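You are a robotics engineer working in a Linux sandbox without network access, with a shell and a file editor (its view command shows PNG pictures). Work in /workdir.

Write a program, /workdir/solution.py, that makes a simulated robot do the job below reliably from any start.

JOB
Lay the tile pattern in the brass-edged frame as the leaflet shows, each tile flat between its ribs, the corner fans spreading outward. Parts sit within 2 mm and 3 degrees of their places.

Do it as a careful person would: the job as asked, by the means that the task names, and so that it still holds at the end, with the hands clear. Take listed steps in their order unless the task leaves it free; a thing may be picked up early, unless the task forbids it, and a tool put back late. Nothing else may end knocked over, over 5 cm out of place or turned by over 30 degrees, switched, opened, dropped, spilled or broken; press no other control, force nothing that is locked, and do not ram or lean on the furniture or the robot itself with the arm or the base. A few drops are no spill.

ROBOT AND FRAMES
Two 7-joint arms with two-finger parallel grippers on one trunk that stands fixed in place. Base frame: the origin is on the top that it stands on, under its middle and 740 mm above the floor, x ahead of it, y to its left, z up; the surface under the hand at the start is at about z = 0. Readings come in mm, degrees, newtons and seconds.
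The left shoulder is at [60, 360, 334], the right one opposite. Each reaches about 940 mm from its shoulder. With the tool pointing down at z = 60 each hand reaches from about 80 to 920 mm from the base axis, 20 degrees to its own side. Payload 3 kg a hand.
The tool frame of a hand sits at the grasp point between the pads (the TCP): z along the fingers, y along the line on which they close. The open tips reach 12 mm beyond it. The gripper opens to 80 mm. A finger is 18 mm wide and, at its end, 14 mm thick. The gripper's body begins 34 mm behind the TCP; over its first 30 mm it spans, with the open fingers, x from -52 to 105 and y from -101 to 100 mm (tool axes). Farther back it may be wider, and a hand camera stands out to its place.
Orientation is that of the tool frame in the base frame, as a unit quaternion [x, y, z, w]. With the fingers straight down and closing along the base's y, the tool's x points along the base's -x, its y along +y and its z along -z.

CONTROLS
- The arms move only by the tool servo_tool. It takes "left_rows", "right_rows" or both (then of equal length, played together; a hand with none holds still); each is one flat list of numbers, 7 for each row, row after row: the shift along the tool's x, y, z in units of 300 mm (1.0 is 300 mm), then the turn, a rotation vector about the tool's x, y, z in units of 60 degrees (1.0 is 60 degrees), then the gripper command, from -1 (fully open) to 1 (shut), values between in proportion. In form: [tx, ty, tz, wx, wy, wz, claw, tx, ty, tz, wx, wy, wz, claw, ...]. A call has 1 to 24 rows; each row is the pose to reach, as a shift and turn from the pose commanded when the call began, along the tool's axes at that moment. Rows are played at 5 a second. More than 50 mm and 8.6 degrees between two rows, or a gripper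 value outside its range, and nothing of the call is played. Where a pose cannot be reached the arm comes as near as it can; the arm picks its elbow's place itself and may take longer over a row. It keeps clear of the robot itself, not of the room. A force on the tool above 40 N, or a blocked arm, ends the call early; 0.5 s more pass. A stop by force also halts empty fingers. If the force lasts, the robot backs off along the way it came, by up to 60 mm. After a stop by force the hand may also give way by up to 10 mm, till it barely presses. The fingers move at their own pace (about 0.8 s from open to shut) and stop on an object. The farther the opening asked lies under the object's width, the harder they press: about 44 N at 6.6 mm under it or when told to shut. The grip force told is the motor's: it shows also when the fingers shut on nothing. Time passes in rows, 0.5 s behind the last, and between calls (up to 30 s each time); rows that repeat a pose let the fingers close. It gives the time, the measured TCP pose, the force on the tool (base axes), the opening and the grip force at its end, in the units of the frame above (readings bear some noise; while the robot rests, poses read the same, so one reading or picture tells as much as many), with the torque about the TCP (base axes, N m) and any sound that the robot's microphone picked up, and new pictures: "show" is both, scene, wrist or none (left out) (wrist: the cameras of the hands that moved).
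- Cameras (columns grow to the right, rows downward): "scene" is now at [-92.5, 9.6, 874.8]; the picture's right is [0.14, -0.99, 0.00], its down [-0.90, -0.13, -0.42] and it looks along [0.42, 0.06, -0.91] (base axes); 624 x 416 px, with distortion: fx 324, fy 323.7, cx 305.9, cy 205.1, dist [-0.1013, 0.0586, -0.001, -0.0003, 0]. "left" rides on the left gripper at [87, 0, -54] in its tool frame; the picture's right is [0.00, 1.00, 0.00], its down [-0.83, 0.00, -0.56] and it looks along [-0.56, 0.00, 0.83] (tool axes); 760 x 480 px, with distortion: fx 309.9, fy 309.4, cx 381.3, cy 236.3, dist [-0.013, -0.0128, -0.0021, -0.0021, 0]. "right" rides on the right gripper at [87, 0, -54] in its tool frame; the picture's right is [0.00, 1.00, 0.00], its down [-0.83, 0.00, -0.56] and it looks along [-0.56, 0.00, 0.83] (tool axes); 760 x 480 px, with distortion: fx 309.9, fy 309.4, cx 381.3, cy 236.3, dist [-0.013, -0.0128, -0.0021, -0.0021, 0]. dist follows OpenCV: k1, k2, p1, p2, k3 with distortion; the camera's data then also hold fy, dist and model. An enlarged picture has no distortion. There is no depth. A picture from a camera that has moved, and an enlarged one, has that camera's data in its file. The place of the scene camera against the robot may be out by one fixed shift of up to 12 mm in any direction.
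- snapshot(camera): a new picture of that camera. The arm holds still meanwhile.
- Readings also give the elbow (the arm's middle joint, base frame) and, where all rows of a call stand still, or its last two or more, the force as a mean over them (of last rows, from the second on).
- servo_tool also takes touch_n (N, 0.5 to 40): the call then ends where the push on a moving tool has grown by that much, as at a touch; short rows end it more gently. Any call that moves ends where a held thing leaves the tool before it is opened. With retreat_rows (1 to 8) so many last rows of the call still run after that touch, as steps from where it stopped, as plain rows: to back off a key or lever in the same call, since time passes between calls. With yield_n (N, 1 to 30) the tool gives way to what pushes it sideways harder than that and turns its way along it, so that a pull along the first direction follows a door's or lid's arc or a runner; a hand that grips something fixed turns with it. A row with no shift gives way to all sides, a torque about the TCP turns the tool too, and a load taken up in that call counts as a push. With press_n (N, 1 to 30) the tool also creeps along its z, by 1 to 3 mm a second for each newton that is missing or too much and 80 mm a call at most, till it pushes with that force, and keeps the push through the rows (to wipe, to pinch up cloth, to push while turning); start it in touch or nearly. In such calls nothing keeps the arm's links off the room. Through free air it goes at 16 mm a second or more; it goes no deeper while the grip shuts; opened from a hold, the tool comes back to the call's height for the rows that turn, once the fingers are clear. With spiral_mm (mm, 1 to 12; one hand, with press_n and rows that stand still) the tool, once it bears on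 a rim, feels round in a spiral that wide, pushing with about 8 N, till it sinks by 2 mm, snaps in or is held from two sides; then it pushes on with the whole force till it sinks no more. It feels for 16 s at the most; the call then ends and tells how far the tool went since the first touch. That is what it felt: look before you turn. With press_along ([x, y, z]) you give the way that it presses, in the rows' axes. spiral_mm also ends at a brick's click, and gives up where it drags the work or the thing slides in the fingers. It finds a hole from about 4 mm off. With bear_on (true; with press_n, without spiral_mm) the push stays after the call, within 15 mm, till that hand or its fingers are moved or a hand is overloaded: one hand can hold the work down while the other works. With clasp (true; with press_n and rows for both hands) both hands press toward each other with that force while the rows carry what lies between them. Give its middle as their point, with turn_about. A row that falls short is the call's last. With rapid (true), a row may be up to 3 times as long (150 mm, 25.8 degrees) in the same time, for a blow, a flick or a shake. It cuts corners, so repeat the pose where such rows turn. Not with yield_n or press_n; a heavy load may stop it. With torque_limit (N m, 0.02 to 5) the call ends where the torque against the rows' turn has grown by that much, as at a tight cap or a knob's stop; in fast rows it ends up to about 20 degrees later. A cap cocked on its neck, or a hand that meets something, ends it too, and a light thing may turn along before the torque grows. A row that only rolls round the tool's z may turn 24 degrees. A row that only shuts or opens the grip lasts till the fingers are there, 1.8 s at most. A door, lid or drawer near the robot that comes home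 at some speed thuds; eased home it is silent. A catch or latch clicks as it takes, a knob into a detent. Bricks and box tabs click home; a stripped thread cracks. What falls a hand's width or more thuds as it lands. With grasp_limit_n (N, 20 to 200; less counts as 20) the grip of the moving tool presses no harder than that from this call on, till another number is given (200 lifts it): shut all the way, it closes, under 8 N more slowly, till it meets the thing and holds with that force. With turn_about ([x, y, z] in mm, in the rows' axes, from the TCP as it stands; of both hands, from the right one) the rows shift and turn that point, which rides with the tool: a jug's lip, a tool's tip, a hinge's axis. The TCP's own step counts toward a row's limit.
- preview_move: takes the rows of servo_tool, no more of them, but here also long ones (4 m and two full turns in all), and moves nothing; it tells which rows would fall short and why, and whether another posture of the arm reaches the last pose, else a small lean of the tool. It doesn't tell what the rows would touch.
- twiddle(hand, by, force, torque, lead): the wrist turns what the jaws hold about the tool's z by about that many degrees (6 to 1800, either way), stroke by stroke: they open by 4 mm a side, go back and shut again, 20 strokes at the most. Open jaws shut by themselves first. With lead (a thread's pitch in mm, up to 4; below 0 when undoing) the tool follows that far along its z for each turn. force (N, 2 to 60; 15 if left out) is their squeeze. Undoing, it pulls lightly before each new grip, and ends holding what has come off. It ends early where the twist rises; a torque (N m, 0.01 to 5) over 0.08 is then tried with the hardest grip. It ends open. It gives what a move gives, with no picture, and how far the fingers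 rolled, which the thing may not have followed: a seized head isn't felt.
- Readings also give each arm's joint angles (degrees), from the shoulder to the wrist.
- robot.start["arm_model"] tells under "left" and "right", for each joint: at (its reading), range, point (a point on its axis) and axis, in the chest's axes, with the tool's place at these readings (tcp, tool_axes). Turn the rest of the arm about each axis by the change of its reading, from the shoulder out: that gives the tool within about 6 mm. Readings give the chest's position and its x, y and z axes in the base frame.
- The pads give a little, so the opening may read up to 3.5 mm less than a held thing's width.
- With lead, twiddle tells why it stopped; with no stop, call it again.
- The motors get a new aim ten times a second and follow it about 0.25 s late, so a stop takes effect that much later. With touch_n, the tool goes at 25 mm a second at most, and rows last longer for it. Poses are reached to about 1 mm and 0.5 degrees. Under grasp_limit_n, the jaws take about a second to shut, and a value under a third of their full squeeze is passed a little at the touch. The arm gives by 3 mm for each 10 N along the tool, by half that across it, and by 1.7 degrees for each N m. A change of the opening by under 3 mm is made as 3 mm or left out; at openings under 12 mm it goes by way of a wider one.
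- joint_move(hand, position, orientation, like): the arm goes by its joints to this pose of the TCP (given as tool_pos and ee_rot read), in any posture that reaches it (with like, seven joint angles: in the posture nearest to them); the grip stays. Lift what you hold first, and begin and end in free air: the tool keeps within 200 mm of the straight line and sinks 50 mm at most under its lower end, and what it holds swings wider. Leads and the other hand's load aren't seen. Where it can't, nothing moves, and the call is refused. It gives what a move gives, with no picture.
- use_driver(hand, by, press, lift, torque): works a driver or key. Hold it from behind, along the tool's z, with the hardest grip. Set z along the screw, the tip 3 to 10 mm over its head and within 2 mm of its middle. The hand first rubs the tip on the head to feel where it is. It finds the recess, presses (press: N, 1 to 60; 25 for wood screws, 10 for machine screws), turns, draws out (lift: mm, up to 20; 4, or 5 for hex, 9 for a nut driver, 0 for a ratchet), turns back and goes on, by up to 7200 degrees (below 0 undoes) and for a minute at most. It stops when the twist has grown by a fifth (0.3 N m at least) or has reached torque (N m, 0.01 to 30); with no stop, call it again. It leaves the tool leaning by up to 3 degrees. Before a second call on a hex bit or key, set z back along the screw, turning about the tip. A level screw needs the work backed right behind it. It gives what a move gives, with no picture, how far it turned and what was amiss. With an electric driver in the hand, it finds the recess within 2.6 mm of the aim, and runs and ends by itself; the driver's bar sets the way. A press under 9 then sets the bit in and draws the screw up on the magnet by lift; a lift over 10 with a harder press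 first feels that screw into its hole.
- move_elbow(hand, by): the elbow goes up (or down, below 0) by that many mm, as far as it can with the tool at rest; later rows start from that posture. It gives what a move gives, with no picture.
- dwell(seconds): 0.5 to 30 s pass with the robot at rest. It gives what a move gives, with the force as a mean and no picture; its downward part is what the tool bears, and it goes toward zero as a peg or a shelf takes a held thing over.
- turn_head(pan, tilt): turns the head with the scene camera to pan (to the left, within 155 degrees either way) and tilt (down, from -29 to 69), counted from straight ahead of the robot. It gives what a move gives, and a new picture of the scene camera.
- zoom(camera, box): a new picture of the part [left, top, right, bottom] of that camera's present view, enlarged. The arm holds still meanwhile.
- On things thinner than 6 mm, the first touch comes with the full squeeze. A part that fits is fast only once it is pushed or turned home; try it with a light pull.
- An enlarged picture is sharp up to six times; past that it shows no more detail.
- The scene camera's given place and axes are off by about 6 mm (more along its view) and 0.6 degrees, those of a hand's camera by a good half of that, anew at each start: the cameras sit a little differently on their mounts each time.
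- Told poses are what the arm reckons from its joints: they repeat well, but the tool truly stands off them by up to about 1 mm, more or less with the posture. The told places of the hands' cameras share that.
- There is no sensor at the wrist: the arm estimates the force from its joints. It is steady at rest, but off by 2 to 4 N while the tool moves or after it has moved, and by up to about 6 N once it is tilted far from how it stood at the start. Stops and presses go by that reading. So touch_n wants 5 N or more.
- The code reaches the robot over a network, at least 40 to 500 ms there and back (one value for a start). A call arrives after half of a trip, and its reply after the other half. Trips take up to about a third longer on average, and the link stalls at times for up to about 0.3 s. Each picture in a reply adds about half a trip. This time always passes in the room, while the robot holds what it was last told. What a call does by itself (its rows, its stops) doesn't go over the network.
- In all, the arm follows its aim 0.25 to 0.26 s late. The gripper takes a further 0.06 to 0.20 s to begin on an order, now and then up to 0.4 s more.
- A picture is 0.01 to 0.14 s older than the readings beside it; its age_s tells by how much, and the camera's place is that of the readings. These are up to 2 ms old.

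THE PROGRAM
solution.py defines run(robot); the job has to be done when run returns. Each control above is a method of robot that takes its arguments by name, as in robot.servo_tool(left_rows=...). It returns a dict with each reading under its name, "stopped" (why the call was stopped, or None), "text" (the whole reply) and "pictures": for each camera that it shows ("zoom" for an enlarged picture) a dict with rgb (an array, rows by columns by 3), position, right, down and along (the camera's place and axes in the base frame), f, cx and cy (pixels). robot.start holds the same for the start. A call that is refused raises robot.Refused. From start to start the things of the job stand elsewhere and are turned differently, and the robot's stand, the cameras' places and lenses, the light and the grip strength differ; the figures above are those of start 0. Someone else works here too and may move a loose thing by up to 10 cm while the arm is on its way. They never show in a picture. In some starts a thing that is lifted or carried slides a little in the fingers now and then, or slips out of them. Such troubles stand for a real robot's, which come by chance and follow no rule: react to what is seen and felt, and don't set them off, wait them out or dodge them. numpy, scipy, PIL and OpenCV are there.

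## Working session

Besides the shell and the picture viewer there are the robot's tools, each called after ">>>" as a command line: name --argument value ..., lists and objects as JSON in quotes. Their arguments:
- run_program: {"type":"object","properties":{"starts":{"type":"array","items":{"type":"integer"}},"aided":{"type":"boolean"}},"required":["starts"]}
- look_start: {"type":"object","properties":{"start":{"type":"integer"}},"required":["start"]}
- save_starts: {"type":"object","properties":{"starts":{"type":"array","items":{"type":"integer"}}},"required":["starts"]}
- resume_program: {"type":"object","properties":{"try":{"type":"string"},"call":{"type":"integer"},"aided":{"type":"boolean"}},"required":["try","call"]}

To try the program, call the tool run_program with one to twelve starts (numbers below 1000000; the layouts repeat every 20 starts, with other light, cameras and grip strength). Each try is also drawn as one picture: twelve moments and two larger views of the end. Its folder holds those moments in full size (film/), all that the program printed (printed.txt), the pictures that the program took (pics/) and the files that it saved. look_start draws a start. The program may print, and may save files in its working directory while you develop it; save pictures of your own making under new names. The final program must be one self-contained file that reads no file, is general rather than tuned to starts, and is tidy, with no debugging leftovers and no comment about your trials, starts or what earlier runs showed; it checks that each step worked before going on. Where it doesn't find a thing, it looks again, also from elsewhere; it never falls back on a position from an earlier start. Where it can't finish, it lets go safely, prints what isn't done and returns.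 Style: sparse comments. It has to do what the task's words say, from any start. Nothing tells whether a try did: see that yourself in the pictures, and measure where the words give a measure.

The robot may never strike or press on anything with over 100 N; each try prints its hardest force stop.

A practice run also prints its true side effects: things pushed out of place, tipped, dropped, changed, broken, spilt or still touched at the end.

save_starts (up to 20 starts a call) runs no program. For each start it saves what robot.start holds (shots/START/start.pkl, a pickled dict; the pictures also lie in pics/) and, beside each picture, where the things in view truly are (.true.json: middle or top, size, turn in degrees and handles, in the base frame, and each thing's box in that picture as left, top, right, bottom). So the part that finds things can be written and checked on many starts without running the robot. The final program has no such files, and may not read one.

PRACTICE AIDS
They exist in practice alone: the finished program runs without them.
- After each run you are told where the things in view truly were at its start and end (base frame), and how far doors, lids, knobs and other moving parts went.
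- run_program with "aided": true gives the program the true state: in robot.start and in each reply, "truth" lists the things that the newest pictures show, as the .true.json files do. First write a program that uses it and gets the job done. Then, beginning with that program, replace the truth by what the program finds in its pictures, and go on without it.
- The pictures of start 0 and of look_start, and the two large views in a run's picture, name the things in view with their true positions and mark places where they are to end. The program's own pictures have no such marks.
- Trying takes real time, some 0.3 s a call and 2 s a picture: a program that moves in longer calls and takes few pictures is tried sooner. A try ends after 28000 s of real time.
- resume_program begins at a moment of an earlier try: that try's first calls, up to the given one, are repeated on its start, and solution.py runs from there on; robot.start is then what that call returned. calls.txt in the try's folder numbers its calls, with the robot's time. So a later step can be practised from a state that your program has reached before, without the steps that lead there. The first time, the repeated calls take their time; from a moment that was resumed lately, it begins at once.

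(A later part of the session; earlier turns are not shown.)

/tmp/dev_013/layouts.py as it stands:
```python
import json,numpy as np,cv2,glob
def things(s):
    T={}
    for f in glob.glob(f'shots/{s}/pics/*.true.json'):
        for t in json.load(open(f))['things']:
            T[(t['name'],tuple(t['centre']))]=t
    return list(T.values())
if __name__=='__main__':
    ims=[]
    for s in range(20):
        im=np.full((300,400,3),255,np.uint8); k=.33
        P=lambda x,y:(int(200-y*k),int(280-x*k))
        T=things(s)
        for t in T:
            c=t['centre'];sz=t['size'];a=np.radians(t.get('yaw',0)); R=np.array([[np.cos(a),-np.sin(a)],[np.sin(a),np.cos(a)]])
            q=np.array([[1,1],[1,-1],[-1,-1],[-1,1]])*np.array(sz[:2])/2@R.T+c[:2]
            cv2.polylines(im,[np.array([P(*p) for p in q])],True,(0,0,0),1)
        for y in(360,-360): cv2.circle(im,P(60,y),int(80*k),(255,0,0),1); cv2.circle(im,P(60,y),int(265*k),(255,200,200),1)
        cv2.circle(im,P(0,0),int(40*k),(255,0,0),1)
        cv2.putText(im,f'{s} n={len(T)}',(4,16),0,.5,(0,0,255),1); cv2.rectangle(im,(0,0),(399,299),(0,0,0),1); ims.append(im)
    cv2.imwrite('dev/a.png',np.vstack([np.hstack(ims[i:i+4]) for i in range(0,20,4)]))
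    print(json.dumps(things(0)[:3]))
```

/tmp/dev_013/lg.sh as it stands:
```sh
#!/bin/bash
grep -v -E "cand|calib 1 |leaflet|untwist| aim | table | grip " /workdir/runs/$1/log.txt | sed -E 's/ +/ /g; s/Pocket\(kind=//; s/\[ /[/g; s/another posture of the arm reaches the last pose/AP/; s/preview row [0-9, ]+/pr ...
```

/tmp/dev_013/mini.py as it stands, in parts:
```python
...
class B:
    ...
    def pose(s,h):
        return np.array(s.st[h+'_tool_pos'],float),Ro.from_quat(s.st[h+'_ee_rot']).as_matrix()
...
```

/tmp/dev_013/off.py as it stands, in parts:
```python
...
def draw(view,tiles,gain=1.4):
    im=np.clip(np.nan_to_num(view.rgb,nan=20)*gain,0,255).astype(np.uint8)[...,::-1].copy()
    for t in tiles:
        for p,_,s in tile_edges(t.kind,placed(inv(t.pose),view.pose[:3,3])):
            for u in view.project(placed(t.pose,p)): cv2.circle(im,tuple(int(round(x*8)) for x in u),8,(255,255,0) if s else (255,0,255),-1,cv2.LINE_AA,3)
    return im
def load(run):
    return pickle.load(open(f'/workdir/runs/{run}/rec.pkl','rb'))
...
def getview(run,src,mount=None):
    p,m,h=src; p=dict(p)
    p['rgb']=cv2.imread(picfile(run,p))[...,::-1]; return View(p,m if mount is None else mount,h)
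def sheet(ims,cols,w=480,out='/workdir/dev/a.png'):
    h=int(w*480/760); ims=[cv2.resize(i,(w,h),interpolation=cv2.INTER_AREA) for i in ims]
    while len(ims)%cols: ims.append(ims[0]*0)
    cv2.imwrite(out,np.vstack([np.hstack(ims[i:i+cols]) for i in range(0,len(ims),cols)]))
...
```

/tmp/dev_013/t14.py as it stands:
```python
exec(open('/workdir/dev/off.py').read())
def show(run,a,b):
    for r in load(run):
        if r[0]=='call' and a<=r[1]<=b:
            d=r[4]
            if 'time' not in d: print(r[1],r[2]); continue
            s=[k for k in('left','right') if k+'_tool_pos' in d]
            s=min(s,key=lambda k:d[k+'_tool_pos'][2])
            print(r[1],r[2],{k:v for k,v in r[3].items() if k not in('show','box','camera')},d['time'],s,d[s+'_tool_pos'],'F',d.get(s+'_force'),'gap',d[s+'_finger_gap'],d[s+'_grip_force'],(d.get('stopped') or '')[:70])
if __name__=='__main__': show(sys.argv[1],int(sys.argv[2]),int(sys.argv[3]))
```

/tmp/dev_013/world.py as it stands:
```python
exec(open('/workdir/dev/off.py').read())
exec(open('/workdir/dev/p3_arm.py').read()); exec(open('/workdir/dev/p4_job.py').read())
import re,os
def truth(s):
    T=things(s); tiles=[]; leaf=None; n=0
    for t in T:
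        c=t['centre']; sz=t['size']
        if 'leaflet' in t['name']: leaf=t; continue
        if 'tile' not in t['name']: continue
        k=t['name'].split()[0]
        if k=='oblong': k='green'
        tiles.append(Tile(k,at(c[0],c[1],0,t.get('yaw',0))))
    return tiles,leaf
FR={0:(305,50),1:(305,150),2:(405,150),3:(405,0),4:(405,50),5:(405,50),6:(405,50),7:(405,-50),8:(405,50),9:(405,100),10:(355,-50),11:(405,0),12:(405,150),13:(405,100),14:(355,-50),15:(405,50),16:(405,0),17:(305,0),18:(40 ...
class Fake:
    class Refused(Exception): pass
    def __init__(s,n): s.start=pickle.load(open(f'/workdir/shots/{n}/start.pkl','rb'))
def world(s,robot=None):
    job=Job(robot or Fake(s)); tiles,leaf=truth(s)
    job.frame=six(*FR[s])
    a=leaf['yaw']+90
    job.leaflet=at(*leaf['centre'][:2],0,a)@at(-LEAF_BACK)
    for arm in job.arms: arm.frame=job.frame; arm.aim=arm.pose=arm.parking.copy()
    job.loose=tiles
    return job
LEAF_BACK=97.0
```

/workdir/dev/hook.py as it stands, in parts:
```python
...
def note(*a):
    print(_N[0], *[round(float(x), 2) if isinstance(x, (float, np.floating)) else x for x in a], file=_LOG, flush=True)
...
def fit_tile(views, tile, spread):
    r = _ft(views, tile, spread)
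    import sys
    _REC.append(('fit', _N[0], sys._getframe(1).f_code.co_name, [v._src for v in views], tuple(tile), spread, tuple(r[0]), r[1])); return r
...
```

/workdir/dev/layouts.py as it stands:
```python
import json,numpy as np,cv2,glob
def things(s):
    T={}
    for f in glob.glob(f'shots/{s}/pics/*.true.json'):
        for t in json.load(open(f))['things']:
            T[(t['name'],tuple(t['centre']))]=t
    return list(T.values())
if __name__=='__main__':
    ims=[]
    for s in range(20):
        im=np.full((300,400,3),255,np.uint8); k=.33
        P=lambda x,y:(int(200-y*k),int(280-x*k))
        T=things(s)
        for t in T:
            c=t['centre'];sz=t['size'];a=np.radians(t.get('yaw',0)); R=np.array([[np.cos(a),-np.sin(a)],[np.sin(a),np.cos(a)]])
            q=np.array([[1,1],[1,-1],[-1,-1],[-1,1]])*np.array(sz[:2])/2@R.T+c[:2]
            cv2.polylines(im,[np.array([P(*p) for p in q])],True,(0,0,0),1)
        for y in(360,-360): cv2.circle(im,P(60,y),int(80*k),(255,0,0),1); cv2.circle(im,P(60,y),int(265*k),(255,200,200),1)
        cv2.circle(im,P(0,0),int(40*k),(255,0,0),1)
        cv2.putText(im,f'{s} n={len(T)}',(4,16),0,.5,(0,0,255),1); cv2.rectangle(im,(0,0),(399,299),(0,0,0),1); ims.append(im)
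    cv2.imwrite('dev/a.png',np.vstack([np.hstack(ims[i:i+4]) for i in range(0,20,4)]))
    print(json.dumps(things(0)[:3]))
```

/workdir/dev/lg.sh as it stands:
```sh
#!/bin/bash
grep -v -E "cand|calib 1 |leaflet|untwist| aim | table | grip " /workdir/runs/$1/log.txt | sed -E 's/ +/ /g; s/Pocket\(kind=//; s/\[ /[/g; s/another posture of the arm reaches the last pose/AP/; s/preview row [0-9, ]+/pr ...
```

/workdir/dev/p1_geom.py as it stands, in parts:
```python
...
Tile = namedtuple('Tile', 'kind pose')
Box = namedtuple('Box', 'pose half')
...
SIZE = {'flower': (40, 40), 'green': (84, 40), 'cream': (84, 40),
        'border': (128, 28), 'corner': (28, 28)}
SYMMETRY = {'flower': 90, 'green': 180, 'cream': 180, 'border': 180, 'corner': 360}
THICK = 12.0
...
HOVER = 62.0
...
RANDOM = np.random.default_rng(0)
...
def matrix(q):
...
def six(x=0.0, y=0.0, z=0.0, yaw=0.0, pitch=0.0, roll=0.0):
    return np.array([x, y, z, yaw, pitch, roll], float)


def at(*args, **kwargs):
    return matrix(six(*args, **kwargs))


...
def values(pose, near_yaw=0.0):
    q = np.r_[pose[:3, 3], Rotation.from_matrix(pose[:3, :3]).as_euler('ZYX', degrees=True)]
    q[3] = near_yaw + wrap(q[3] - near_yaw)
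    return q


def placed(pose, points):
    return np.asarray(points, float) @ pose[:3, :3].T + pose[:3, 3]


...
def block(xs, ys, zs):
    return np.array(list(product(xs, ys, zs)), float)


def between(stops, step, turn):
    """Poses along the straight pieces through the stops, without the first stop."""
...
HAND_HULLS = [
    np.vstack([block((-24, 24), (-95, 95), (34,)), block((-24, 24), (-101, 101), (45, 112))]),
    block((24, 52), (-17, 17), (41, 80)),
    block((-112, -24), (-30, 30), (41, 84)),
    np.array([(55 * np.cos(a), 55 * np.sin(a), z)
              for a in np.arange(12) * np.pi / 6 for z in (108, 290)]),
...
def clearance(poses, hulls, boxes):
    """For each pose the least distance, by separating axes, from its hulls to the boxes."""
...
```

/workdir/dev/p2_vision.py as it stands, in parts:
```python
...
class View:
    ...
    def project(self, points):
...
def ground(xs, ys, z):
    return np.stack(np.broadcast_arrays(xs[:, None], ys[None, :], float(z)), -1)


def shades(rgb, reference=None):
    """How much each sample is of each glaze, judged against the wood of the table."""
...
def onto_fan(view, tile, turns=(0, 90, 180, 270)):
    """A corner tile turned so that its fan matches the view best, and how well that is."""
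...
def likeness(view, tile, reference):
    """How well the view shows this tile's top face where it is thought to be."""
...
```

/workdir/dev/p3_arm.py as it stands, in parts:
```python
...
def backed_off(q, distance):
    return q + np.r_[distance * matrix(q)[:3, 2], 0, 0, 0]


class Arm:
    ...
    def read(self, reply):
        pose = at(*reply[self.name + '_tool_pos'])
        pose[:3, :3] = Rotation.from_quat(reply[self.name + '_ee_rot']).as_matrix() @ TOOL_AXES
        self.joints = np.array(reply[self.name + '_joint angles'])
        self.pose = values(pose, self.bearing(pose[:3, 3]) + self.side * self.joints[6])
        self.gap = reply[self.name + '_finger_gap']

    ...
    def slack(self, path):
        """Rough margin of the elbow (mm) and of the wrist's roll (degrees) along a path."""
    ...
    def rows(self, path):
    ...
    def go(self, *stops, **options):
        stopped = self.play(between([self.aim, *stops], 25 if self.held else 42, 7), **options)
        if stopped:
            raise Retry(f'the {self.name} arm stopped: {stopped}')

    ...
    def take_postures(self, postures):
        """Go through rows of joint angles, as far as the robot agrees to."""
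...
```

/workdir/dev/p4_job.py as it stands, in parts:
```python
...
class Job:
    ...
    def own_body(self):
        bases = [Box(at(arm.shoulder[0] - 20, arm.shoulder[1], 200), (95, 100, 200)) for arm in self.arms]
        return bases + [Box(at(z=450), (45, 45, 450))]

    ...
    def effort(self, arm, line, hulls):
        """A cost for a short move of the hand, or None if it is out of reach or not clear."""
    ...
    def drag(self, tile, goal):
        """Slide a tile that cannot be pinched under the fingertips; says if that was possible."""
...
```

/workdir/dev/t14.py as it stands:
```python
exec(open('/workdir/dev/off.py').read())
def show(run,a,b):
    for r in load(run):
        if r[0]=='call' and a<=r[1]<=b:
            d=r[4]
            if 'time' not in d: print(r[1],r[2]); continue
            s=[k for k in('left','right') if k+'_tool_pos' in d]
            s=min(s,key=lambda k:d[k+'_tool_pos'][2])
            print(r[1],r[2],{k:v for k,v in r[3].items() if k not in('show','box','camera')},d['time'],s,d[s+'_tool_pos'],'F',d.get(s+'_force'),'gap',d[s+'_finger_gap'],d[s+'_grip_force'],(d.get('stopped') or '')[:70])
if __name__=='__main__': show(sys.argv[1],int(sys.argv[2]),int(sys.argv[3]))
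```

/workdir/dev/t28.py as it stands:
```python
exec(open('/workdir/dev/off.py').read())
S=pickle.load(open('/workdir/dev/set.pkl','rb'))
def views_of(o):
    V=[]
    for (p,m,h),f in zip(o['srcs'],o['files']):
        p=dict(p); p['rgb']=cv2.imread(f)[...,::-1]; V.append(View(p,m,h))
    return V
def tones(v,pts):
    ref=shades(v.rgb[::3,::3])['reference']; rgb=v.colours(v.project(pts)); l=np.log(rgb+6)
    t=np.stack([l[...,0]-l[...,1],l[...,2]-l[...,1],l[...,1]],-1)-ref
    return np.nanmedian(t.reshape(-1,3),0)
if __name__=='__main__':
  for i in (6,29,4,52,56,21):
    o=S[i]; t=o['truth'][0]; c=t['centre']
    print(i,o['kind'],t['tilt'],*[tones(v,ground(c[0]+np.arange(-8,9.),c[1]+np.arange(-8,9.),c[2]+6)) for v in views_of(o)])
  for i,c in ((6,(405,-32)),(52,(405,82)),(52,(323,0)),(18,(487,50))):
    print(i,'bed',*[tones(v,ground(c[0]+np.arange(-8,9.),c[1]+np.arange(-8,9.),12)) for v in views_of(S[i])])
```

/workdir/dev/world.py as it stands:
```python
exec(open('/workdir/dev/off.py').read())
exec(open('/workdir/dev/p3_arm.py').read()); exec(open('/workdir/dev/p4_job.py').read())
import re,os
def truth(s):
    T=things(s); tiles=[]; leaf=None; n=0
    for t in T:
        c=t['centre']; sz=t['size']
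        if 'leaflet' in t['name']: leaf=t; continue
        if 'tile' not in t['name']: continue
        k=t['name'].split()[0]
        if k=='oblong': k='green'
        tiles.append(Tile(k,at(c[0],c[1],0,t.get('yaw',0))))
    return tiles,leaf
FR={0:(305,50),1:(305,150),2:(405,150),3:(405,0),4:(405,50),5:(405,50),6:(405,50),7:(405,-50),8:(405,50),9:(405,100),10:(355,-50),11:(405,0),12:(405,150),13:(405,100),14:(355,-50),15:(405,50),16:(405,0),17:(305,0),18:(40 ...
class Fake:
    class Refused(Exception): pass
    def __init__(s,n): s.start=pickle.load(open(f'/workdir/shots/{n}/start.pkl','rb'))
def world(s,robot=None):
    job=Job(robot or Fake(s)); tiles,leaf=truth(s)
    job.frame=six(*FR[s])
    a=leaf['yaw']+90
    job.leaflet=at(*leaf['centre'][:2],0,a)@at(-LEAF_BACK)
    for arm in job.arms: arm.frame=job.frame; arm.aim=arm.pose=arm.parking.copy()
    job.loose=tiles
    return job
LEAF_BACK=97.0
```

```bash
cd /workdir; cat > dev/fall.py <<'E'
def sweep(views, kind, near):
    """Layers of space around a point: the look of a tile's face, and edges as doubled angles."""
    xs, ys = near[:2, None] + SWEEP_STEP * np.arange(-100, 101)
    layers = [ground(xs, ys, z) for z in SWEEP_STEP * np.arange(38)]
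    total, count = 0, 1e-3
    for view in views:
        logs = np.log(cv2.GaussianBlur(view.rgb, (0, 0), 0.9) + 12)
        shade = shades(view.rgb)
        face = shade['white'] + 0.5 * (shade['cream'] - shade['white']) if kind == 'cream' else shade[kind]
        image = np.dstack([logs, face]).astype(np.float32)
        volume = np.array([cv2.remap(image, view.project(layer).astype(np.float32), None, cv2.INTER_LINEAR,
                                     borderValue=(np.nan,) * 4) for layer in layers])
        dx, dy = np.gradient(volume[..., :3], axis=(1, 2))
        edges = np.stack([(dx * dx - dy * dy).sum(-1), (2 * dx * dy).sum(-1)], -1)
        size = norm(edges, axis=-1, keepdims=True) ** 0.5
        volume = np.concatenate([volume[..., 3:], edges / (size * (size + 0.07) + 1e-9)], -1)
        seen = np.isfinite(volume).all(-1, keepdims=True)
        total, count = total + np.where(seen, volume, 0), count + seen
    return np.array([xs[0], ys[0], 0]), total / np.maximum(count, 2)


def heights(boxes, xs, ys):
    """How high the boxes stand over a grid on the table."""
    points, top = ground(xs, ys, 0), np.zeros((len(xs), len(ys)))
    for box in boxes:
        if box.pose[2, 2] > 0.9 and box.pose[2, 3] < 40:
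            points[..., 2] = box.pose[2, 3]
            local = placed(inv(box.pose), points)
            top = np.maximum(top, (abs(local[..., :2]) < box.half[:2]).all(-1) * (points[..., 2] + box.half[2] - local[..., 2]))
    return top


def find_fallen(views, kind, near, boxes):
    """The tile that lies near a point at any height and tilt, clear of the boxes, or None."""
    origin, volume = sweep(views, kind, near)
    floor = heights(boxes, *(origin[:2, None] + SWEEP_STEP * np.arange(201)))
    half = np.r_[SIZE[kind], 0] / 2
    along, top = np.linspace(-0.85, 0.85, 8), (0, 0, THICK)
    rim = np.vstack([block(along, (-1, 1), (0,)).reshape(8, 2, 3).swapaxes(0, 1).reshape(-1, 3), block((-1, 1), along, (0,))]) * (half - 0.3) + top
    inside = block(np.linspace(-0.85, 0.85, 6), (-0.7, 0, 0.7), (0,)) * half

    def cells(poses, points):
        world = points @ poses[:, :3, :3].swapaxes(1, 2) + poses[:, None, :3, 3]
        x, y, z = np.moveaxis(np.rint((world - origin) / SWEEP_STEP).astype(int), -1, 0)
        return z.clip(0, 37), x.clip(0, 200), y.clip(0, 200), world[..., 2]

    def scores(poses, volume):
        turn = 2 * np.arctan2(poses[:, 1, 0], poses[:, 0, 0])[:, None]
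        edges = volume[cells(poses, rim)[:3]]
        edges = (edges[..., 1] * np.cos(turn) + edges[..., 2] * np.sin(turn)).reshape(-1, 4, 8).mean(2) * (-1, -1, 1, 1)
        face = volume[cells(poses, inside + top)[:3]][..., 0].mean(1)
        _, x, y, z = cells(poses, inside)
        gaps = z - floor[x, y]
        unlikely = np.maximum(-gaps - 1.5, 0).mean(1) * 0.15 + np.maximum(gaps.min(1) - 6, 0) * 0.03 + 0.003 * poses[:, 2, 3] + 3 * np.maximum(0.85 - poses[:, 2, 2], 0)
        return np.sqrt(edges.clip(0, None) + 0.02).mean(1) * (0.3 + face) - unlikely

    starts = six(*near[:2]) + RANDOM.uniform(-1, 1, (120000, 6)) * six(120, 120, 0, 90)
    _, x, y, _ = cells(matrix(starts), inside)
    starts[:, 2] = np.mean([floor[x, y].max(1), floor[x, y].mean(1)], 0) + RANDOM.uniform(0, 3, len(starts))
    poses = matrix(starts)
    for blur, keep in ((2.5, 150), (1.2, 60), (0.5, 30)):
        soft = gaussian_filter(volume, (blur, blur, blur, 0)) * (1, 1 + blur, 1 + blur)
        poses = poses[np.argsort(-scores(poses, soft))[:keep]]
        for shrink in blur * 0.8 ** np.arange(6):
            jitter = RANDOM.normal(size=(keep, 40, 6)) * shrink * six(1.5, 1.2, 1.2, 60 / half[0], 60 / half[0], 3)
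            jitter[:, 0] = 0
            tries = poses[:, None] @ matrix(jitter)
            found = scores(tries.reshape(-1, 4, 4), soft).reshape(keep, -1)
            poses = tries[np.arange(keep), found.argmax(1)]
    tile = rough = Tile(kind, poses[found.max(1).argmax()])
    if kind == 'corner':
        tile = max((onto_fan(view, rough) for view in views), key=lambda f: f[1])[0]
    tile, quality = fit_tile(views, tile, six(1, 1, 1, 1, 1.5, 2))
    match = np.sort([likeness(view, tile, shades(view.rgb[::3, ::3])['reference']) for view in views])[-2]
    note('fallen', kind, values(rough.pose), values(tile.pose), found.max(), quality, match)
    global LAST; LAST = (rough, tile, found.max(), quality, match)
    return tile if quality > 0.2 else None
E
cat > dev/t29.py <<'E'
exec(open('/workdir/dev/t28.py').read().split("if __name__")[0])
from scipy.ndimage import gaussian_filter
SWEEP_STEP=1.5
exec(open('/workdir/dev/fall.py').read())
from multiprocessing import Pool
import warnings; warnings.simplefilter('ignore'); cv2.setNumThreads(1)
FR={6:(405,50),8:(405,50),9:(405,100),11:(405,0),15:(405,50)}
def one(i):
    o=S[i]; fr=o.get('frame',FR.get(int(o['run'].split('start')[1])%20)); t=o['truth'][0] if o['truth'] else None
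    if i==23: t=dict(centre=[378,7,21],yaw=0,tilt=4)
    boxes=[Box(at(*fr,6),np.array((101,101,6))),Box(at(*fr,5),np.array((118,118,5)))]
    seen=[]
    for a in o['all']:
        c=np.array(a['centre'])
        if (t is None or norm(c-t['centre'])>4) and a['tilt']<3:
            boxes.append(Box(at(*c,a['yaw']),np.array(a['size'])/2))
    t0=time.time(); find_fallen(views_of(o),o['kind'],o['near'],boxes); dt=time.time()-t0
    rough,tile,sc,q,m=LAST
    def err(x):
        c=placed(x.pose,(0,0,6)); sym=SYMMETRY[o['kind']]
        return np.r_[c-t['centre'],(values(x.pose)[3]-t['yaw']+sym/2)%sym-sym/2,np.degrees(np.arccos(min(1,x.pose[2,2])))-t['tilt']].round(0)
    far=abs(np.array(t['centre'][:2])-o['near'][:2]).max()
    return f"{i} {o['kind']} {'FAR' if far>110 else ''} tilt {t['tilt']} {err(rough)} {err(tile)} s {sc:.2f} q {q:.2f} m {m:.2f} {dt:.0f}s"
ids=[int(a) for a in sys.argv[1:]] or range(len(S))
for l in Pool(2).imap(one,ids): print(re.sub(r'[ .]+(?=[ \]])','',l) if 0 else ' '.join(l.replace('. ',' ').replace('.]',']').split()))
E
export OMP_NUM_THREADS=1 OPENBLAS_NUM_THREADS=1; time python3 dev/t29.py
```

```text
0 flower tilt 0 [-0 -0 -1 0 1] [-0 -0 -1 0 1] s 1.13 q 0.52 m 1.00 4s
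1 green tilt 0 [ 0 -0 -1 -0 0] [-0 -0 -1 0 1] s 1.23 q 0.50 m 1.00 4s
2 cream tilt 19 [-1 -1 -1 1 0] [-0 -0 -1 1 -0] s 1.27 q 0.55 m 0.98 4s
3 cream tilt 24 [ 0 0 -3 -0 0] [-0 -0 -1 -0 -0] s 1.36 q 0.62 m 1.00 4s
4 cream tilt 0 [-1 1 -1 -0 2] [-1 -0 -1 0 0] s 1.32 q 0.60 m 0.90 4s
5 cream tilt 0 [-1 0 -1 0 1] [-1 -0 -0 0 0] s 1.34 q 0.60 m 0.91 4s
6 border tilt 180 [ -0 -0 -1 0 -179] [ -1 -0 -1 0 -179] s 0.32 q 0.48 m 0.00 4s
7 border FAR tilt 180 [ 7 25 4 -9 -148] [ 7 25 4 -7 -146] s 0.48 q 0.16 m 0.43 4s
8 border FAR tilt 180 [ -77 197 11 88 -178] [ -77 196 11 89 -177] s 0.23 q 0.35 m 0.00 4s
9 border tilt 2 [-1 0 -1 0 2] [-0 -0 -1 0 1] s 1.22 q 0.55 m 1.00 4s
10 border tilt 2 [ 1 1 -1 -0 2] [ 0 -1 -1 -0 1] s 1.08 q 0.58 m 0.92 4s
11 border FAR tilt 2 [-69 116 -4 89 0] [-70 117 -5 90 0] s 0.23 q 0.29 m 0.00 4s
12 border tilt 0 [-0 0 -1 -0 0] [-2 -0 -1 -0 2] s 1.19 q 0.54 m 1.00 4s
13 border tilt 0 [-1 -0 -1 -0 0] [ 1 -1 -1 0 2] s 1.09 q 0.67 m 0.95 4s
14 border FAR tilt 0 [-79 117 -1 -90 2] [-79 118 -1 -90 3] s 0.23 q 0.29 m 0.00 4s
15 border tilt 2 [-0 1 -2 1 0] [ 0 0 -1 0 0] s 1.05 q 0.55 m 1.00 4s
16 border tilt 2 [ 0 1 -1 -0 2] [-1 1 -1 0 1] s 1.18 q 0.59 m 0.98 5s
17 border tilt 180 [ 18 73 28 -1 -173] [ 17 75 28 -1 -174] s 0.74 q 0.36 m 0.79 4s
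18 green tilt 9 [ 0 -0 -1 0 -2] [ 1 -0 -1 -0 -1] s 1.21 q 0.54 m 1.00 4s
19 green tilt 17 [ 1 0 -2 1 -0] [ 1 1 -1 0 1] s 1.22 q 0.50 m 1.00 5s
20 green tilt 17 [ 1 -0 -1 -0 -1] [ 1 1 -1 0 1] s 1.18 q 0.52 m 1.00 4s
21 cream tilt 0 [ 1 -0 -1 -0 2] [ 1 0 -0 -0 2] s 1.24 q 0.60 m 0.89 5s
22 cream tilt 4 [ 0 -0 -2 -0 -2] [ 0 -0 -1 -0 -1] s 1.27 q 0.67 m 0.97 4s
23 cream tilt 4 [ 0 0 -1 -1 -1] [ 0 -0 -1 -0 -1] s 1.41 q 0.68 m 1.00 4s
24 cream tilt 0 [ 0 -1 -1 0 3] [ 1 0 -0 0 1] s 1.34 q 0.61 m 1.00 4s
25 cream tilt 4 [-0 0 -2 1 0] [ 0 0 -1 0 -0] s 1.44 q 0.67 m 1.00 4s
26 cream tilt 3 [-0 -0 -2 0 1] [-0 -0 -1 0 1] s 1.46 q 0.65 m 1.00 4s
27 border tilt 0 [ 1 0 -1 -1 2] [ 1 0 -0 -1 1] s 1.24 q 0.55 m 1.00 4s
28 border tilt 0 [ 1 0 -1 -0 1] [ 1 0 -1 -0 0] s 1.21 q 0.50 m 1.00 4s
29 corner tilt 180 [ -2 89 11 -53 -178] [ -2 88 11 37 -176] s 1.09 q 0.15 m 0.35 4s
30 corner FAR tilt 180 [ -6 253 11 -143 -179] [ -7 253 12 37 -178] s 1.12 q 0.16 m 0.27 4s
31 corner FAR tilt 180 [ -7 255 11 -53 -178] [ -7 256 11 127 -178] s 1.05 q 0.13 m 0.36 4s
32 corner tilt 180 [ -7 90 10 -53 -176] [ -6 90 10 37 -175] s 1.11 q 0.15 m 0.39 4s
33 green tilt 20 [-1 1 -2 -1 -0] [ 0 1 -2 0 0] s 1.20 q 0.51 m 1.00 4s
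34 border tilt 0 [ 0 -0 -1 0 0] [ 0 1 -1 1 1] s 1.41 q 0.61 m 1.00 4s
35 border tilt 0 [-0 0 -1 -0 5] [-0 0 -1 -0 4] s 1.05 q 0.51 m 1.00 4s
36 border tilt 0 [-0 -0 -1 0 0] [ 0 -0 -1 -0 1] s 1.23 q 0.59 m 0.99 5s
37 border tilt 2 [ 0 -0 -2 0 -0] [ 1 0 -1 0 0] s 1.14 q 0.52 m 1.00 5s
38 border tilt 2 [-0 -1 -0 -1 2] [ 1 -0 -1 -0 -1] s 1.17 q 0.52 m 1.00 4s
39 border tilt 2 [ 1 1 -2 0 -0] [ 1 0 -1 0 0] s 1.26 q 0.57 m 0.94 4s
40 border tilt 0 [-0 -0 -1 -0 1] [ 0 0 -1 0 1] s 1.20 q 0.60 m 1.00 4s
41 border tilt 0 [-0 -1 -1 -0 1] [ 0 -0 -1 -0 0] s 1.29 q 0.45 m 1.00 5s
42 corner tilt 0 [-62 -10 -13 -99 1] [-63 -10 -14 -99 2] s 1.15 q 0.09 m 0.18 5s
43 corner tilt 0 [-62 150 -13 -99 2] [-64 151 -13 170 2] s 1.16 q 0.14 m 0.04 5s
44 corner FAR tilt 0 [-61 153 -13 -96 2] [-63 154 -14 -7 2] s 1.18 q 0.12 m 0.30 4s
45 corner tilt 0 [-62 -13 -13 -99 1] [-62 -13 -12 170 2] s 1.12 q 0.16 m -0.05 4s
46 corner FAR tilt 0 [ 78 254 -13 -89 1] [ 77 252 -13 -179 2] s 0.88 q 0.23 m 0.87 4s
47 flower tilt 0 [ 0 0 -1 -2 1] [-0 -0 -1 -1 2] s 1.14 q 0.52 m 1.00 4s
48 flower FAR tilt 0 [-1 4 2 -1 14] [-1 2 1 -3 8] s 1.02 q 0.51 m 0.93 5s
49 green tilt 0 [-0 -0 -2 -0 2] [-1 -0 -1 -0 1] s 1.25 q 0.52 m 1.00 4s
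50 green tilt 8 [-2 -1 -2 0 -0] [-1 -1 -1 -0 -1] s 1.23 q 0.49 m 1.00 4s
51 green tilt 0 [-1 -0 -1 0 0] [-0 -0 -1 0 2] s 1.28 q 0.50 m 1.00 4s
52 cream tilt 0 [-1 -1 -1 -1 0] [-1 -0 -1 0 0] s 1.10 q 0.56 m 0.95 5s
53 cream FAR tilt 0 [107 356 3 60 30] [107 356 4 63 31] s 0.24 q 0.20 m 0.20 4s
54 green tilt 0 [-0 0 -1 0 0] [-0 0 -2 -0 1] s 1.37 q 0.50 m 1.00 4s
55 green tilt 4 [ 1 -1 -2 0 0] [ 0 -0 -1 0 -0] s 1.24 q 0.46 m 1.00 4s
56 cream tilt 0 [-0 -1 -1 -0 0] [-0 -0 -1 -0 1] s 1.40 q 0.60 m 0.99 4s
57 cream tilt 9 [ 0 -0 -1 1 -1] [ 0 0 -1 0 -1] s 1.43 q 0.69 m 1.00 4s
58 cream tilt 22 [-0 -1 -2 1 -3] [-0 -0 -1 0 -1] s 1.27 q 0.70 m 1.00 5s
59 cream tilt 3 [-0 0 -2 -0 1] [-1 0 -1 0 1] s 1.47 q 0.67 m 1.00 4s
60 cream tilt 3 [-1 0 -1 1 1] [-1 0 -1 -0 0] s 1.47 q 0.69 m 1.00 4s
61 border tilt 0 [-0 0 -1 -0 1] [-0 -0 -1 -0 2] s 1.29 q 0.49 m 1.00 5s
62 border tilt 0 [-1 0 -1 0 0] [ 0 0 -1 0 1] s 1.29 q 0.53 m 1.00 5s
63 border tilt 0 [-0 -0 -1 0 1] [ 0 -0 -1 0 1] s 1.20 q 0.50 m 1.00 4s
64 border FAR tilt 0 [ -4 231 14 7 21] [ -5 233 13 8 21] s 0.79 q 0.26 m 0.89 4s
65 border FAR tilt 0 [ 3 244 11 8 1] [ 3 244 10 8 1] s 0.67 q 0.30 m 0.80 4s
66 border tilt 0 [ 1 -1 -1 -0 1] [ 0 -1 -1 0 1] s 1.18 q 0.49 m 1.00 5s
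67 border tilt 8 [-0 -1 -2 -0 -1] [-1 -0 -1 0 -0] s 1.10 q 0.49 m 1.00 4s
68 border FAR tilt 0 [ -5 239 25 -17 18] [ -6 240 25 -17 20] s 0.78 q 0.25 m 0.89 4s
69 border FAR tilt 0 [ 3 252 23 -17 0] [ 2 251 22 -17 2] s 0.68 q 0.30 m 0.81 4s
70 border tilt 0 [-0 1 -1 -0 1] [ 0 -0 -1 -0 2] s 1.02 q 0.45 m 1.00 4s
71 border FAR tilt 0 [ 11 238 23 -23 3] [ 12 241 24 -23 5] s 0.63 q 0.23 m 0.66 4s
real	2m30.239s
user	3m56.593s
sys	0m23.896s
```

```bash
cd /workdir; python3 - <<'E'
s=open('dev/fall.py').read()
s=s.replace("""        face = shade['white'] + 0.5 * (shade['cream'] - shade['white']) if kind == 'cream' else shade[kind]
""","""        face = {'cream': (shade['white'] + shade['cream']) / 2,
                'corner': np.max([shade['black'], shade['white'], shade['ochre']], 0)}.get(kind, shade[kind])
""")
open('dev/fall.py','w').write(s)
E
export OMP_NUM_THREADS=1 OPENBLAS_NUM_THREADS=1; python3 dev/t29.py 29 32 42 43 44 45 46; grep -E "cand cream" runs/015_start11/log.txt | head -12; python3 dev/t14.py 015_start6 272 303 | cut -c1-220; python3 - <<'E'
exec(open('/workdir/dev/off.py').read())
R=load('015_start11'); ims=[]
f=[r for r in R if r[0]=='fit' and r[2]=='find_tiles' and r[6][0]=='cream' and r[6][1][1,3]>450 and r[7]>0.35][0]
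ims.append(draw(getview('015_start11',f[3][0]),[Tile(*f[6])]))
R=load('015_start6')
for f in [r for r in R if r[0]=='fit' and r[2]=='recognise' and 272<r[1]<300]:
    ims.append(draw(getview('015_start6',f[3][0]),[Tile(*f[6])]))
sheet(ims,3,600)
E
```

```text
29 corner tilt 180 [ -80 118 24 -53 -163] [ -80 120 24 -143 -162] s 0.86 q 0.05 m 0.20 4s
32 corner tilt 180 [ -90 121 27 -53 -161] [ -89 122 27 -142 -161] s 0.66 q 0.04 m 0.17 4s
42 corner tilt 0 [ 1 0 -1 179 3] [ 1 1 -1 -1 2] s 0.91 q 0.60 m 0.95 4s
43 corner tilt 0 [ 0 -0 -1 179 3] [ 1 0 -1 -0 3] s 0.98 q 0.51 m 0.95 4s
44 corner FAR tilt 0 [ 58 121 1 -9 8] [ 59 122 1 -98 7] s 0.79 q 0.03 m 0.34 4s
45 corner tilt 0 [ 0 1 -1 -91 2] [ 1 1 -1 -1 1] s 1.05 q 0.60 m 0.95 4s
46 corner FAR tilt 0 [182 258 -21 -19 28] [182 257 -20 -18 28] s 0.79 q 0.05 m 0.15 4s
84 cand cream [ 290.35 -201.71  102.95] 0.97 0.69 1.0
84 cand cream [414.79 226.2   87.78] 0.97 0.64 1.0
145 cand cream [414.78 226.25  87.81] 0.97 0.64 1.0
145 cand cream [ 290.37 -201.64  102.99] 0.97 0.7 1.0
352 cand cream [286.52 701.48  -0.21] 0.62 0.13 0.95
352 cand cream [ 97.56 698.96   0.45] 0.56 0.02 1.0
352 cand cream [ 76.77 674.44  94.11] 0.56 0.04 1.0
352 cand cream [ 81.18 325.94  91.16] 0.53 0.11 0.97
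353 cand cream [ 736.36 -688.96   88.98] 0.68 0.11 0.97
353 cand cream [ 626.31 -689.18   90.2 ] 0.63 0.09 0.91
353 cand cream [ 626.37 -689.24   90.14] 0.63 0.09 0.91
353 cand cream [ 105.67 -703.02    0.89] 0.56 0.06 1.0
272 preview_move
273 preview_move
274 servo_tool {} 410.5 right [316.4, -98.2, 87.0] F [0.7, 0.8, 0.9] gap 50.2 0.0 
275 servo_tool {} 412.5 right [316.1, -105.2, 77.7] F [1.7, 0.7, 0.9] gap 50.2 0.0 
276 zoom
277 servo_tool {'touch_n': 15} 415.1 right [316.3, -89.0, 39.8] F [2.0, 1.1, 1.3] gap 50.2 0.0 
278 servo_tool {'touch_n': 6.0} 417.8 right [315.4, -83.1, 27.0] F [0.0, 0.6, 2.3] gap 50.2 0.1 stopped in row 11 (right hand): the force on the tool changed by as mu
279 servo_tool {} 418.8 right [315.5, -97.3, 58.8] F [1.3, 2.8, -0.1] gap 50.2 0.1 
280 preview_move
281 servo_tool {} 420.8 right [317.3, -74.6, 120.1] F [-0.9, -0.2, -0.3] gap 0.0 28.3 
282 snapshot
283 preview_move
284 servo_tool {} 423.5 right [316.8, -73.5, 119.4] F [0.6, 0.0, 0.5] gap 0.0 27.7 
285 snapshot
286 preview_move
287 servo_tool {} 426.2 right [316.1, -74.3, 119.6] F [0.8, 0.0, -1.3] gap 0.0 27.9 
288 snapshot
289 preview_move
290 servo_tool {} 429.1 right [316.5, -74.2, 120.0] F [0.0, -0.4, 0.5] gap 0.0 27.7 
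291 snapshot
292 preview_move
293 preview_move
294 servo_tool {} 434.7 right [315.4, -104.7, 77.5] F [1.2, 0.8, 0.8] gap 46.3 0.2 
295 zoom
296 servo_tool {'touch_n': 15} 437.2 right [316.0, -88.9, 39.8] F [1.8, 0.3, 0.7] gap 46.3 0.2 
297 servo_tool {'touch_n': 6.0} 440.0 right [316.0, -82.6, 25.9] F [1.3, -1.7, 2.8] gap 46.3 0.0 stopped in row 11 (right hand): the force on the tool changed by as mu
298 servo_tool {} 440.9 right [315.6, -96.8, 59.5] F [0.4, 0.8, 0.5] gap 46.3 0.0 
299 preview_move
300 servo_tool {} 445.8 right [315.9, -80.1, 104.3] F [0.7, 0.5, -0.9] gap 0.0 28.9 
301 servo_tool {} 446.7 right [315.3, -80.1, 105.1] F [0.4, -1.8, -0.5] gap 0.0 28.4 
302 preview_move
303 preview_move
```

View /workdir/dev/a.png

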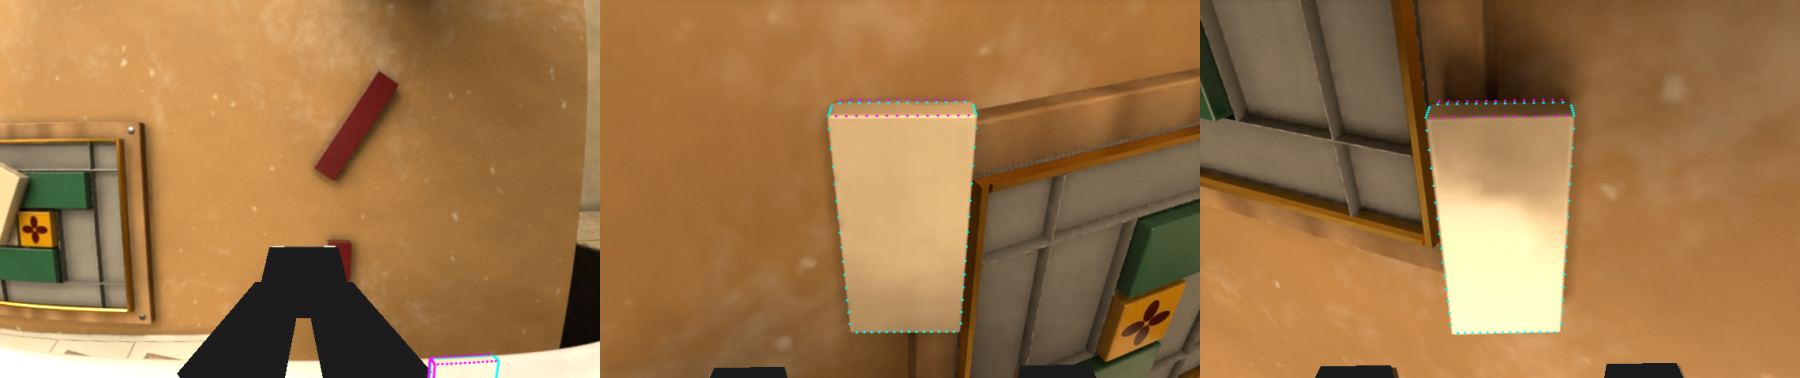

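```bash
cd /workdir; dev/lg.sh 015_start1 330 | sed -n '/^1[6-9][0-9] /p;/^2[0-6][0-9] /p' | sed -E 's/the arm would meet //; s/no clear posture reaches the last pose from here/NO/; s/it does with the tool turned by//; s/degrees about.*//; s/ degrees//; s/short by //' | head -70 | cut -c1-110 | paste - - ; cat > dev/t26.py <<'E'
exec(open('/workdir/dev/world.py').read())
job=world(1)
tile=[t for t in job.loose if abs(t.pose[0,3]-180)<3][0]
def ap(arm,q,g): print(arm.name,q,job.effort(arm,np.array([q,g,backed_off(q,HOVER)]),HAND_HULLS),clearance(matrix(q),HAND_HULLS,job.own_body()))
job.approach=ap
job.drag(tile,six(263,328))
E
python3 dev/t26.py
```

```text
160 down 0.0	165 press -0.1
166 INJECT slide	170 preview(row 15: the other arm; 68.0 mm and 0.0; NO)
171 preview(row 15: the robot's body; 10.0 mm and 0.0; NO)	172 preview(row 14: the other arm; 18.0 mm and 2.0; NO)
173 preview(row 14: the other arm; 7.0 mm and 0.0; NO)	174 preview(row 16: the other arm; 32.0 mm and 5.0; NO)
175 preview(row 16: the robot's body; 19.0 mm and 4.0; NO)	176 preview(row 17: the other arm; 12.0 mm and 0.0; NO)
177 preview(row 16: the robot's body; 55.0 mm and 7.0; NO)	178 preview(row 17: the robot's body; 44.0 mm and 0.0; NO)
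179 preview(row 20: the robot's body; 52.0 mm and 4.0; NO)	180 preview(row 14: the other arm; 59.0 mm and 3.0; NO)
181 preview(row 17: the other arm; 42.0 mm and 0.0; NO)	182 preview(row 17: the other arm; 44.0 mm and 0.0; NO)
183 preview(row 16: the other arm; 11.0 mm and 2.0; NO)	184 preview(row 21: the other arm; 41.0 mm and 0.0; NO)
185 preview(row 16: the other arm; 114.0 mm and 23.0; NO)	186 preview(row 14: the other arm; 72.0 mm and 26.0; NO)
187 preview(row 18: the other arm; 38.0 mm and 0.0; NO)	188 preview(row 16: the other arm; 48.0 mm and 9.0; NO)
189 preview(row 19: the other arm; 43.0 mm and 7.0; NO)	190 preview(row 16: the other arm; 45.0 mm and 7.0; NO)
191 preview(row 17: the robot's body; 36.0 mm and 11.0; NO)	192 preview(row 21: the other arm; 14.0 mm and 9.0; NO)
193 preview(row 14: the other arm; 25.0 mm and 3.0; NO)	194 preview(row 15: the other arm; 37.0 mm and 7.0; NO)
195 preview(row 15: the other arm; 62.0 mm and 6.0; NO)	196 preview(row 16: the other arm; 47.0 mm and 14.0; NO)
197 preview(row 17: the other arm; 66.0 mm and 16.0; NO)	198 preview(row 15: the other arm; 12.0 mm and 0.0; NO)
199 preview(row 18: the other arm; 12.0 mm and 0.0; NO)	200 preview(row 19: the other arm; 69.0 mm and 4.0; NO)
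201 preview(row 14: the other arm; 15.0 mm and 5.0; NO)	202 preview(row 16: the other arm; 68.0 mm and 27.0; NO)
203 preview(row 17: the other arm; 80.0 mm and 32.0; NO)	204 preview(row 13: the other arm; 65.0 mm and 17.0; NO)
205 preview(row 14: the other arm; 14.0 mm and 1.0; NO)	206 preview(row 18: the other arm; 60.0 mm and 12.0; NO)
207 preview(row 15: the other arm; 17.0 mm and 0.0; NO)	208 preview(row 17: the other arm; 49.0 mm and 0.0; NO)
209 preview(row 19: the robot's body; 51.0 mm and 0.0; NO)	210 preview(row 15: the robot's body; 11.0 mm and 2.0; NO)
211 preview(row 14: the other arm; 14.0 mm and 0.0; NO)	212 preview(row 14: the other arm; 58.0 mm and 17.0; NO)
213 preview(row 14: the other arm; 21.0 mm and 0.0; NO)	214 preview(row 16: the other arm; 55.0 mm and 0.0; NO)
215 preview(row 16: the other arm; 62.0 mm and 0.0; NO)	216 preview(row 18: the other arm; 22.0 mm and 1.0; NO)
217 preview(row 14: the robot's body; 25.0 mm and 8.0; NO)	218 preview(row 16: the robot's body; 61.0 mm and 34.0; NO)
219 preview(row 20: the robot's body; 41.0 mm and 9.0; NO)	220 preview(row 16: the robot's body; 46.0 mm and 0.0; NO;  [15.0, 26.0, 0.0] 
221 preview(row 17: the robot's body; 46.0 mm and 0.0; NO;  [15.0, 26.0, 0.0] 	222 preview(row 19: the other arm; 49.0 mm and 0.0; NO;  [15.0, 26.0, 0.0] 
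223 preview(row 17: the robot's body; 46.0 mm and 0.0; NO;  [16.0, 21.0, -14.0] 	224 preview(row 18: the robot's body; 46.0 mm and 0.0; NO;  [16.0, 21.0, -14.0] 
225 preview(row 18: the robot's body; 46.0 mm and 0.0; NO;  [16.0, 21.0, -14.0] 	226 preview(row 15: the other arm; 37.0 mm and 6.0; NO)
227 preview(row 17: the other arm; 29.0 mm and 4.0; NO)	228 preview(row 18: the other arm; 59.0 mm and 21.0; NO)
229 preview(row 16: the other arm; 49.0 mm and 4.0; NO)	230 preview(row 16: the other arm; 16.0 mm and 0.0; NO)
231 preview(row 19: the other arm; 24.0 mm and 15.0; NO)	232 preview(row 14: the other arm; 65.0 mm and 10.0; NO)
233 preview(row 14: the other arm; 28.0 mm and 3.0; NO)	234 preview(row 17: the other arm; 59.0 mm and 4.0; NO)
235 preview(row 14: the other arm; 40.0 mm and 4.0; NO)	236 preview(row 16: the other arm; 30.0 mm and 2.0; NO)
right [180.  363.   24.3  30.    0.    0. ] 44.7195523711957 [-66.89]
right [180.  363.   24.3  60.    0.    0. ] 45.08398513758598 [-54.37]
right [180.  363.   24.3 120.    0.    0. ] 45.08398513758598 [-54.37]
right [180.  363.   24.3  90.    0.    0. ] 45.11011456083204 [-55.9]
right [180.  363.   24.3   0.    0.    0. ] 45.242167136426275 [-66.9]
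right [180.  363.   24.3 150.    0.    0. ] 45.32636441652607 [-45.06]
right [180.  363.   24.3 210.    0.    0. ] 45.32636441652607 [-45.06]
right [180.  363.   24.3 180.    0.    0. ] 45.326479402650314 [-20.9]
right [180.  363.   24.3 240.    0.    0. ] 45.50080758100566 [-54.37]
right [180.   363.    26.64 210.    20.     0.  ] 44.4279792505578 [-93.31]
right [180.   363.    26.64 180.    20.     0.  ] 44.580649462234085 [-105.77]
right [180.   363.    26.64   0.    20.     0.  ] 45.08886034353139 [-46.12]
right [180.   363.    26.64 240.    20.     0.  ] 45.20707423152703 [-72.8]
right [180.   363.    26.64 150.    20.     0.  ] 45.91748263461077 [-93.31]
right [180.  363.   24.3 -30.    0.    0. ] 51.715662683488794 [-66.89]
```

```bash
cd /workdir; cat > dev/exp1.py <<'E'

def note(*a): pass
def run(robot):
    job = Job(robot); L, R = job.arms
    for arm in job.arms:
        arm.opening = 0
        arm.go(six(400, arm.pose[1], max(arm.pose[2], 320)), six(380, 480 * arm.side, 300, 30 * arm.side), arm.parking)
    home = L.joints.copy()
    R.go(six(380, -480, 300, -30), six(330, -100, 200, 30), six(330, 150, 150, 60))
    for posture in (home, [0, -25, -65, 145, -30, 50, 10], [30, -25, -95, 145, -30, 50, 10], [0, -45, -65, 140, -45, 70, 10]):
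        L.take_postures(np.linspace(L.joints, np.array(posture, float), 4)[1:])
        print('parked', L.joints.round(), L.pose.round())
        for xy in ((180, 363), (200, 280)):
          for pitch in (0, 20, 40):
            line = ''
            for yaw in range(-120, 241, 30):
                q = six(*xy, 24, yaw, pitch)
                if R.slack([q, backed_off(q, 60)]) < 0: line += '   .'; continue
                path = between([R.aim, backed_off(q, 60), backed_off(q, -8)], 200, 60)
                r = robot.preview_move(**R.rows(path))
                t = [str(r[k]) for k in r if 'fall short' in k]
                line += '  ok' if not t else ' ' + ('A' if 'other arm' in t[0] else 'B' if 'body' in t[0] else 'J') + '%02d' % min(99, float(t[0].split('short by ')[1].split()[0]))
            print(xy, '%2d' % pitch, line)
E
cat dev/p1_geom.py dev/p2_vision.py dev/p3_arm.py dev/p4_job.py dev/exp1.py > solution.py
```

```text
(no output)
```

>>> run_program --starts '[1]' --aided true

```text
start 1: the program ran to its end; ended at 130 s after 205 calls; force stops 0; side effects: none; picture: runs/016_start1/film.png
truly, at the start (base frame, mm): flower tile middle [413.0, 344.0, 6.0], turned -122.0 degrees; oblong tile middle [180.0, 363.0, 6.0], turned -59.0 degrees; border tile middle [318.0, 486.0, 6.0], turned 12.0 degrees; corner tile middle [342.0, -53.0, 6.0], turned -156.0 degrees; oblong tile middle [131.0, 31.0, 6.0], turned 118.0 degrees; border tile middle [389.0, 579.0, 6.0], turned 28.0 degrees; corner tile middle [451.0, -118.0, 6.0], turned -4.0 degrees; oblong tile middle [238.0, -45.0, 6.0], turned -115.0 degrees; border tile middle [235.0, -182.0, 6.0], turned -6.0 degrees; corner tile middle [485.0, 460.0, 6.0], turned -120.0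 degrees; oblong tile middle [307.0, 400.0, 6.0], turned 161.0 degrees; border tile middle [322.0, -261.0, 6.0], turned -9.0 degrees; corner tile middle [315.0, -107.0, 6.0], turned 72.0 degrees; leaflet middle [554.0, 150.0, 133.0], turned -90.0 degrees
truly, at the end (base frame, mm): flower tile middle [413.0, 344.0, 6.0], turned -122.0 degrees; oblong tile middle [180.0, 363.0, 6.0], turned -59.0 degrees; border tile middle [318.0, 486.0, 6.0], turned 12.0 degrees; corner tile middle [342.0, -53.0, 6.0], turned -156.0 degrees; oblong tile middle [131.0, 31.0, 6.0], turned 118.0 degrees; border tile middle [389.0, 579.0, 6.0], turned 28.0 degrees; corner tile middle [451.0, -118.0, 6.0], turned -4.0 degrees; oblong tile middle [238.0, -45.0, 6.0], turned -115.0 degrees; border tile middle [235.0, -182.0, 6.0], turned -6.0 degrees; corner tile middle [485.0, 460.0, 6.0], turned -120.0 degrees; oblong tile middle [307.0, 400.0, 6.0], turned 161.0 degrees; border tile middle [322.0, -261.0, 6.0], turned -9.0 degrees; corner tile middle [315.0, -107.0, 6.0], turned 72.0 degrees; leaflet middle [554.0, 150.0, 133.0], turned -90.0 degrees
parked [-48. -32. -20. 153. -12.  58.  12.] [200. 700. 300.  70.  -0.   0.]
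(180, 363)  0    .   .   . A90 A90 B99 B99 B99 B99 A90 A90 A85 A85
(180, 363) 20    .   .   . A21 A32   .   .   .   . A99 A56 A55 A07
(180, 363) 40    .   .   . B47 B44   .   .   .   .   . A79 A85 A31
(200, 280)  0    .   .   . A47 A28 B44 B49 B38 A29 A28 A28 A28 B35
(200, 280) 20    .   .   . B57 B50 B41 B56 B70 A80 A96 A25 A25 A32
(200, 280) 40    .   .   .  ok  ok   .   .   .   . A99 A52 A52 A14
parked [  1. -26. -66. 145. -31.  50.  10.] [246. 756. 238.  53.  -0.  -0.]
(180, 363)  0    .   .   . B78 B78 A99 B99 B99 B97 B56 B58 B60 B55
(180, 363) 20    .   .   . A20 A19   .   .   .   . A99 A13 A04 A23
(180, 363) 40    .   .   . B47 B44   .   .   .   .   . A53 A46 A64
(200, 280)  0    .   .   . B40 A26 B44 B49 B38  ok  ok  ok B16 B35
(200, 280) 20    .   .   . B57 B50 B41 B49 A69 A45 A54 A58 A56 B43
(200, 280) 40    .   .   .  ok  ok   .   .   .   . A98 A24 A28 A37
parked [ 30. -24. -95. 145. -30.  50.  10.] [256. 716. 147.  49.  11.  -5.]
(180, 363)  0    .   .   . B78 B78 B99 B99 B99 B97 B52 B57 B57 B52
(180, 363) 20    .   .   . A24 A22   .   .   .   . A99 A94 A85 B04
(180, 363) 40    .   .   . B47 B44   .   .   .   .   . A43 A36 A47
(200, 280)  0    .   .   . B40 B20 B44 B49 B38  ok  ok  ok B16 B35
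(200, 280) 20    .   .   . B57 B50 B41 B49 B63 A43 A41 A40 B34 B43
(200, 280) 40    .   .   .  ok  ok   .   .   .   . A90 A13 A08 B04
parked [  1. -47. -66. 140. -46.  71.  11.] [188. 773. 297.  48.  -0.   2.]
(180, 363)  0    .   .   . B78 B78 B99 B99 B99 B97 B56 B58 A65 A54
(180, 363) 20    .   .   . A21 A19   .   .   .   . A99 A06 A90 A16
(180, 363) 40    .   .   . B47 B44   .   .   .   .   . A46 A46 A61
(200, 280)  0    .   .   . B40 A22 B44 B49 B38  ok  ok  ok B16 B35
(200, 280) 20    .   .   . B57 B50 B41 B49 A63 A45 A45 A54 A51 B43
(200, 280) 40    .   .   .  ok  ok   .   .   .   . A92 A20 A25 A32
```

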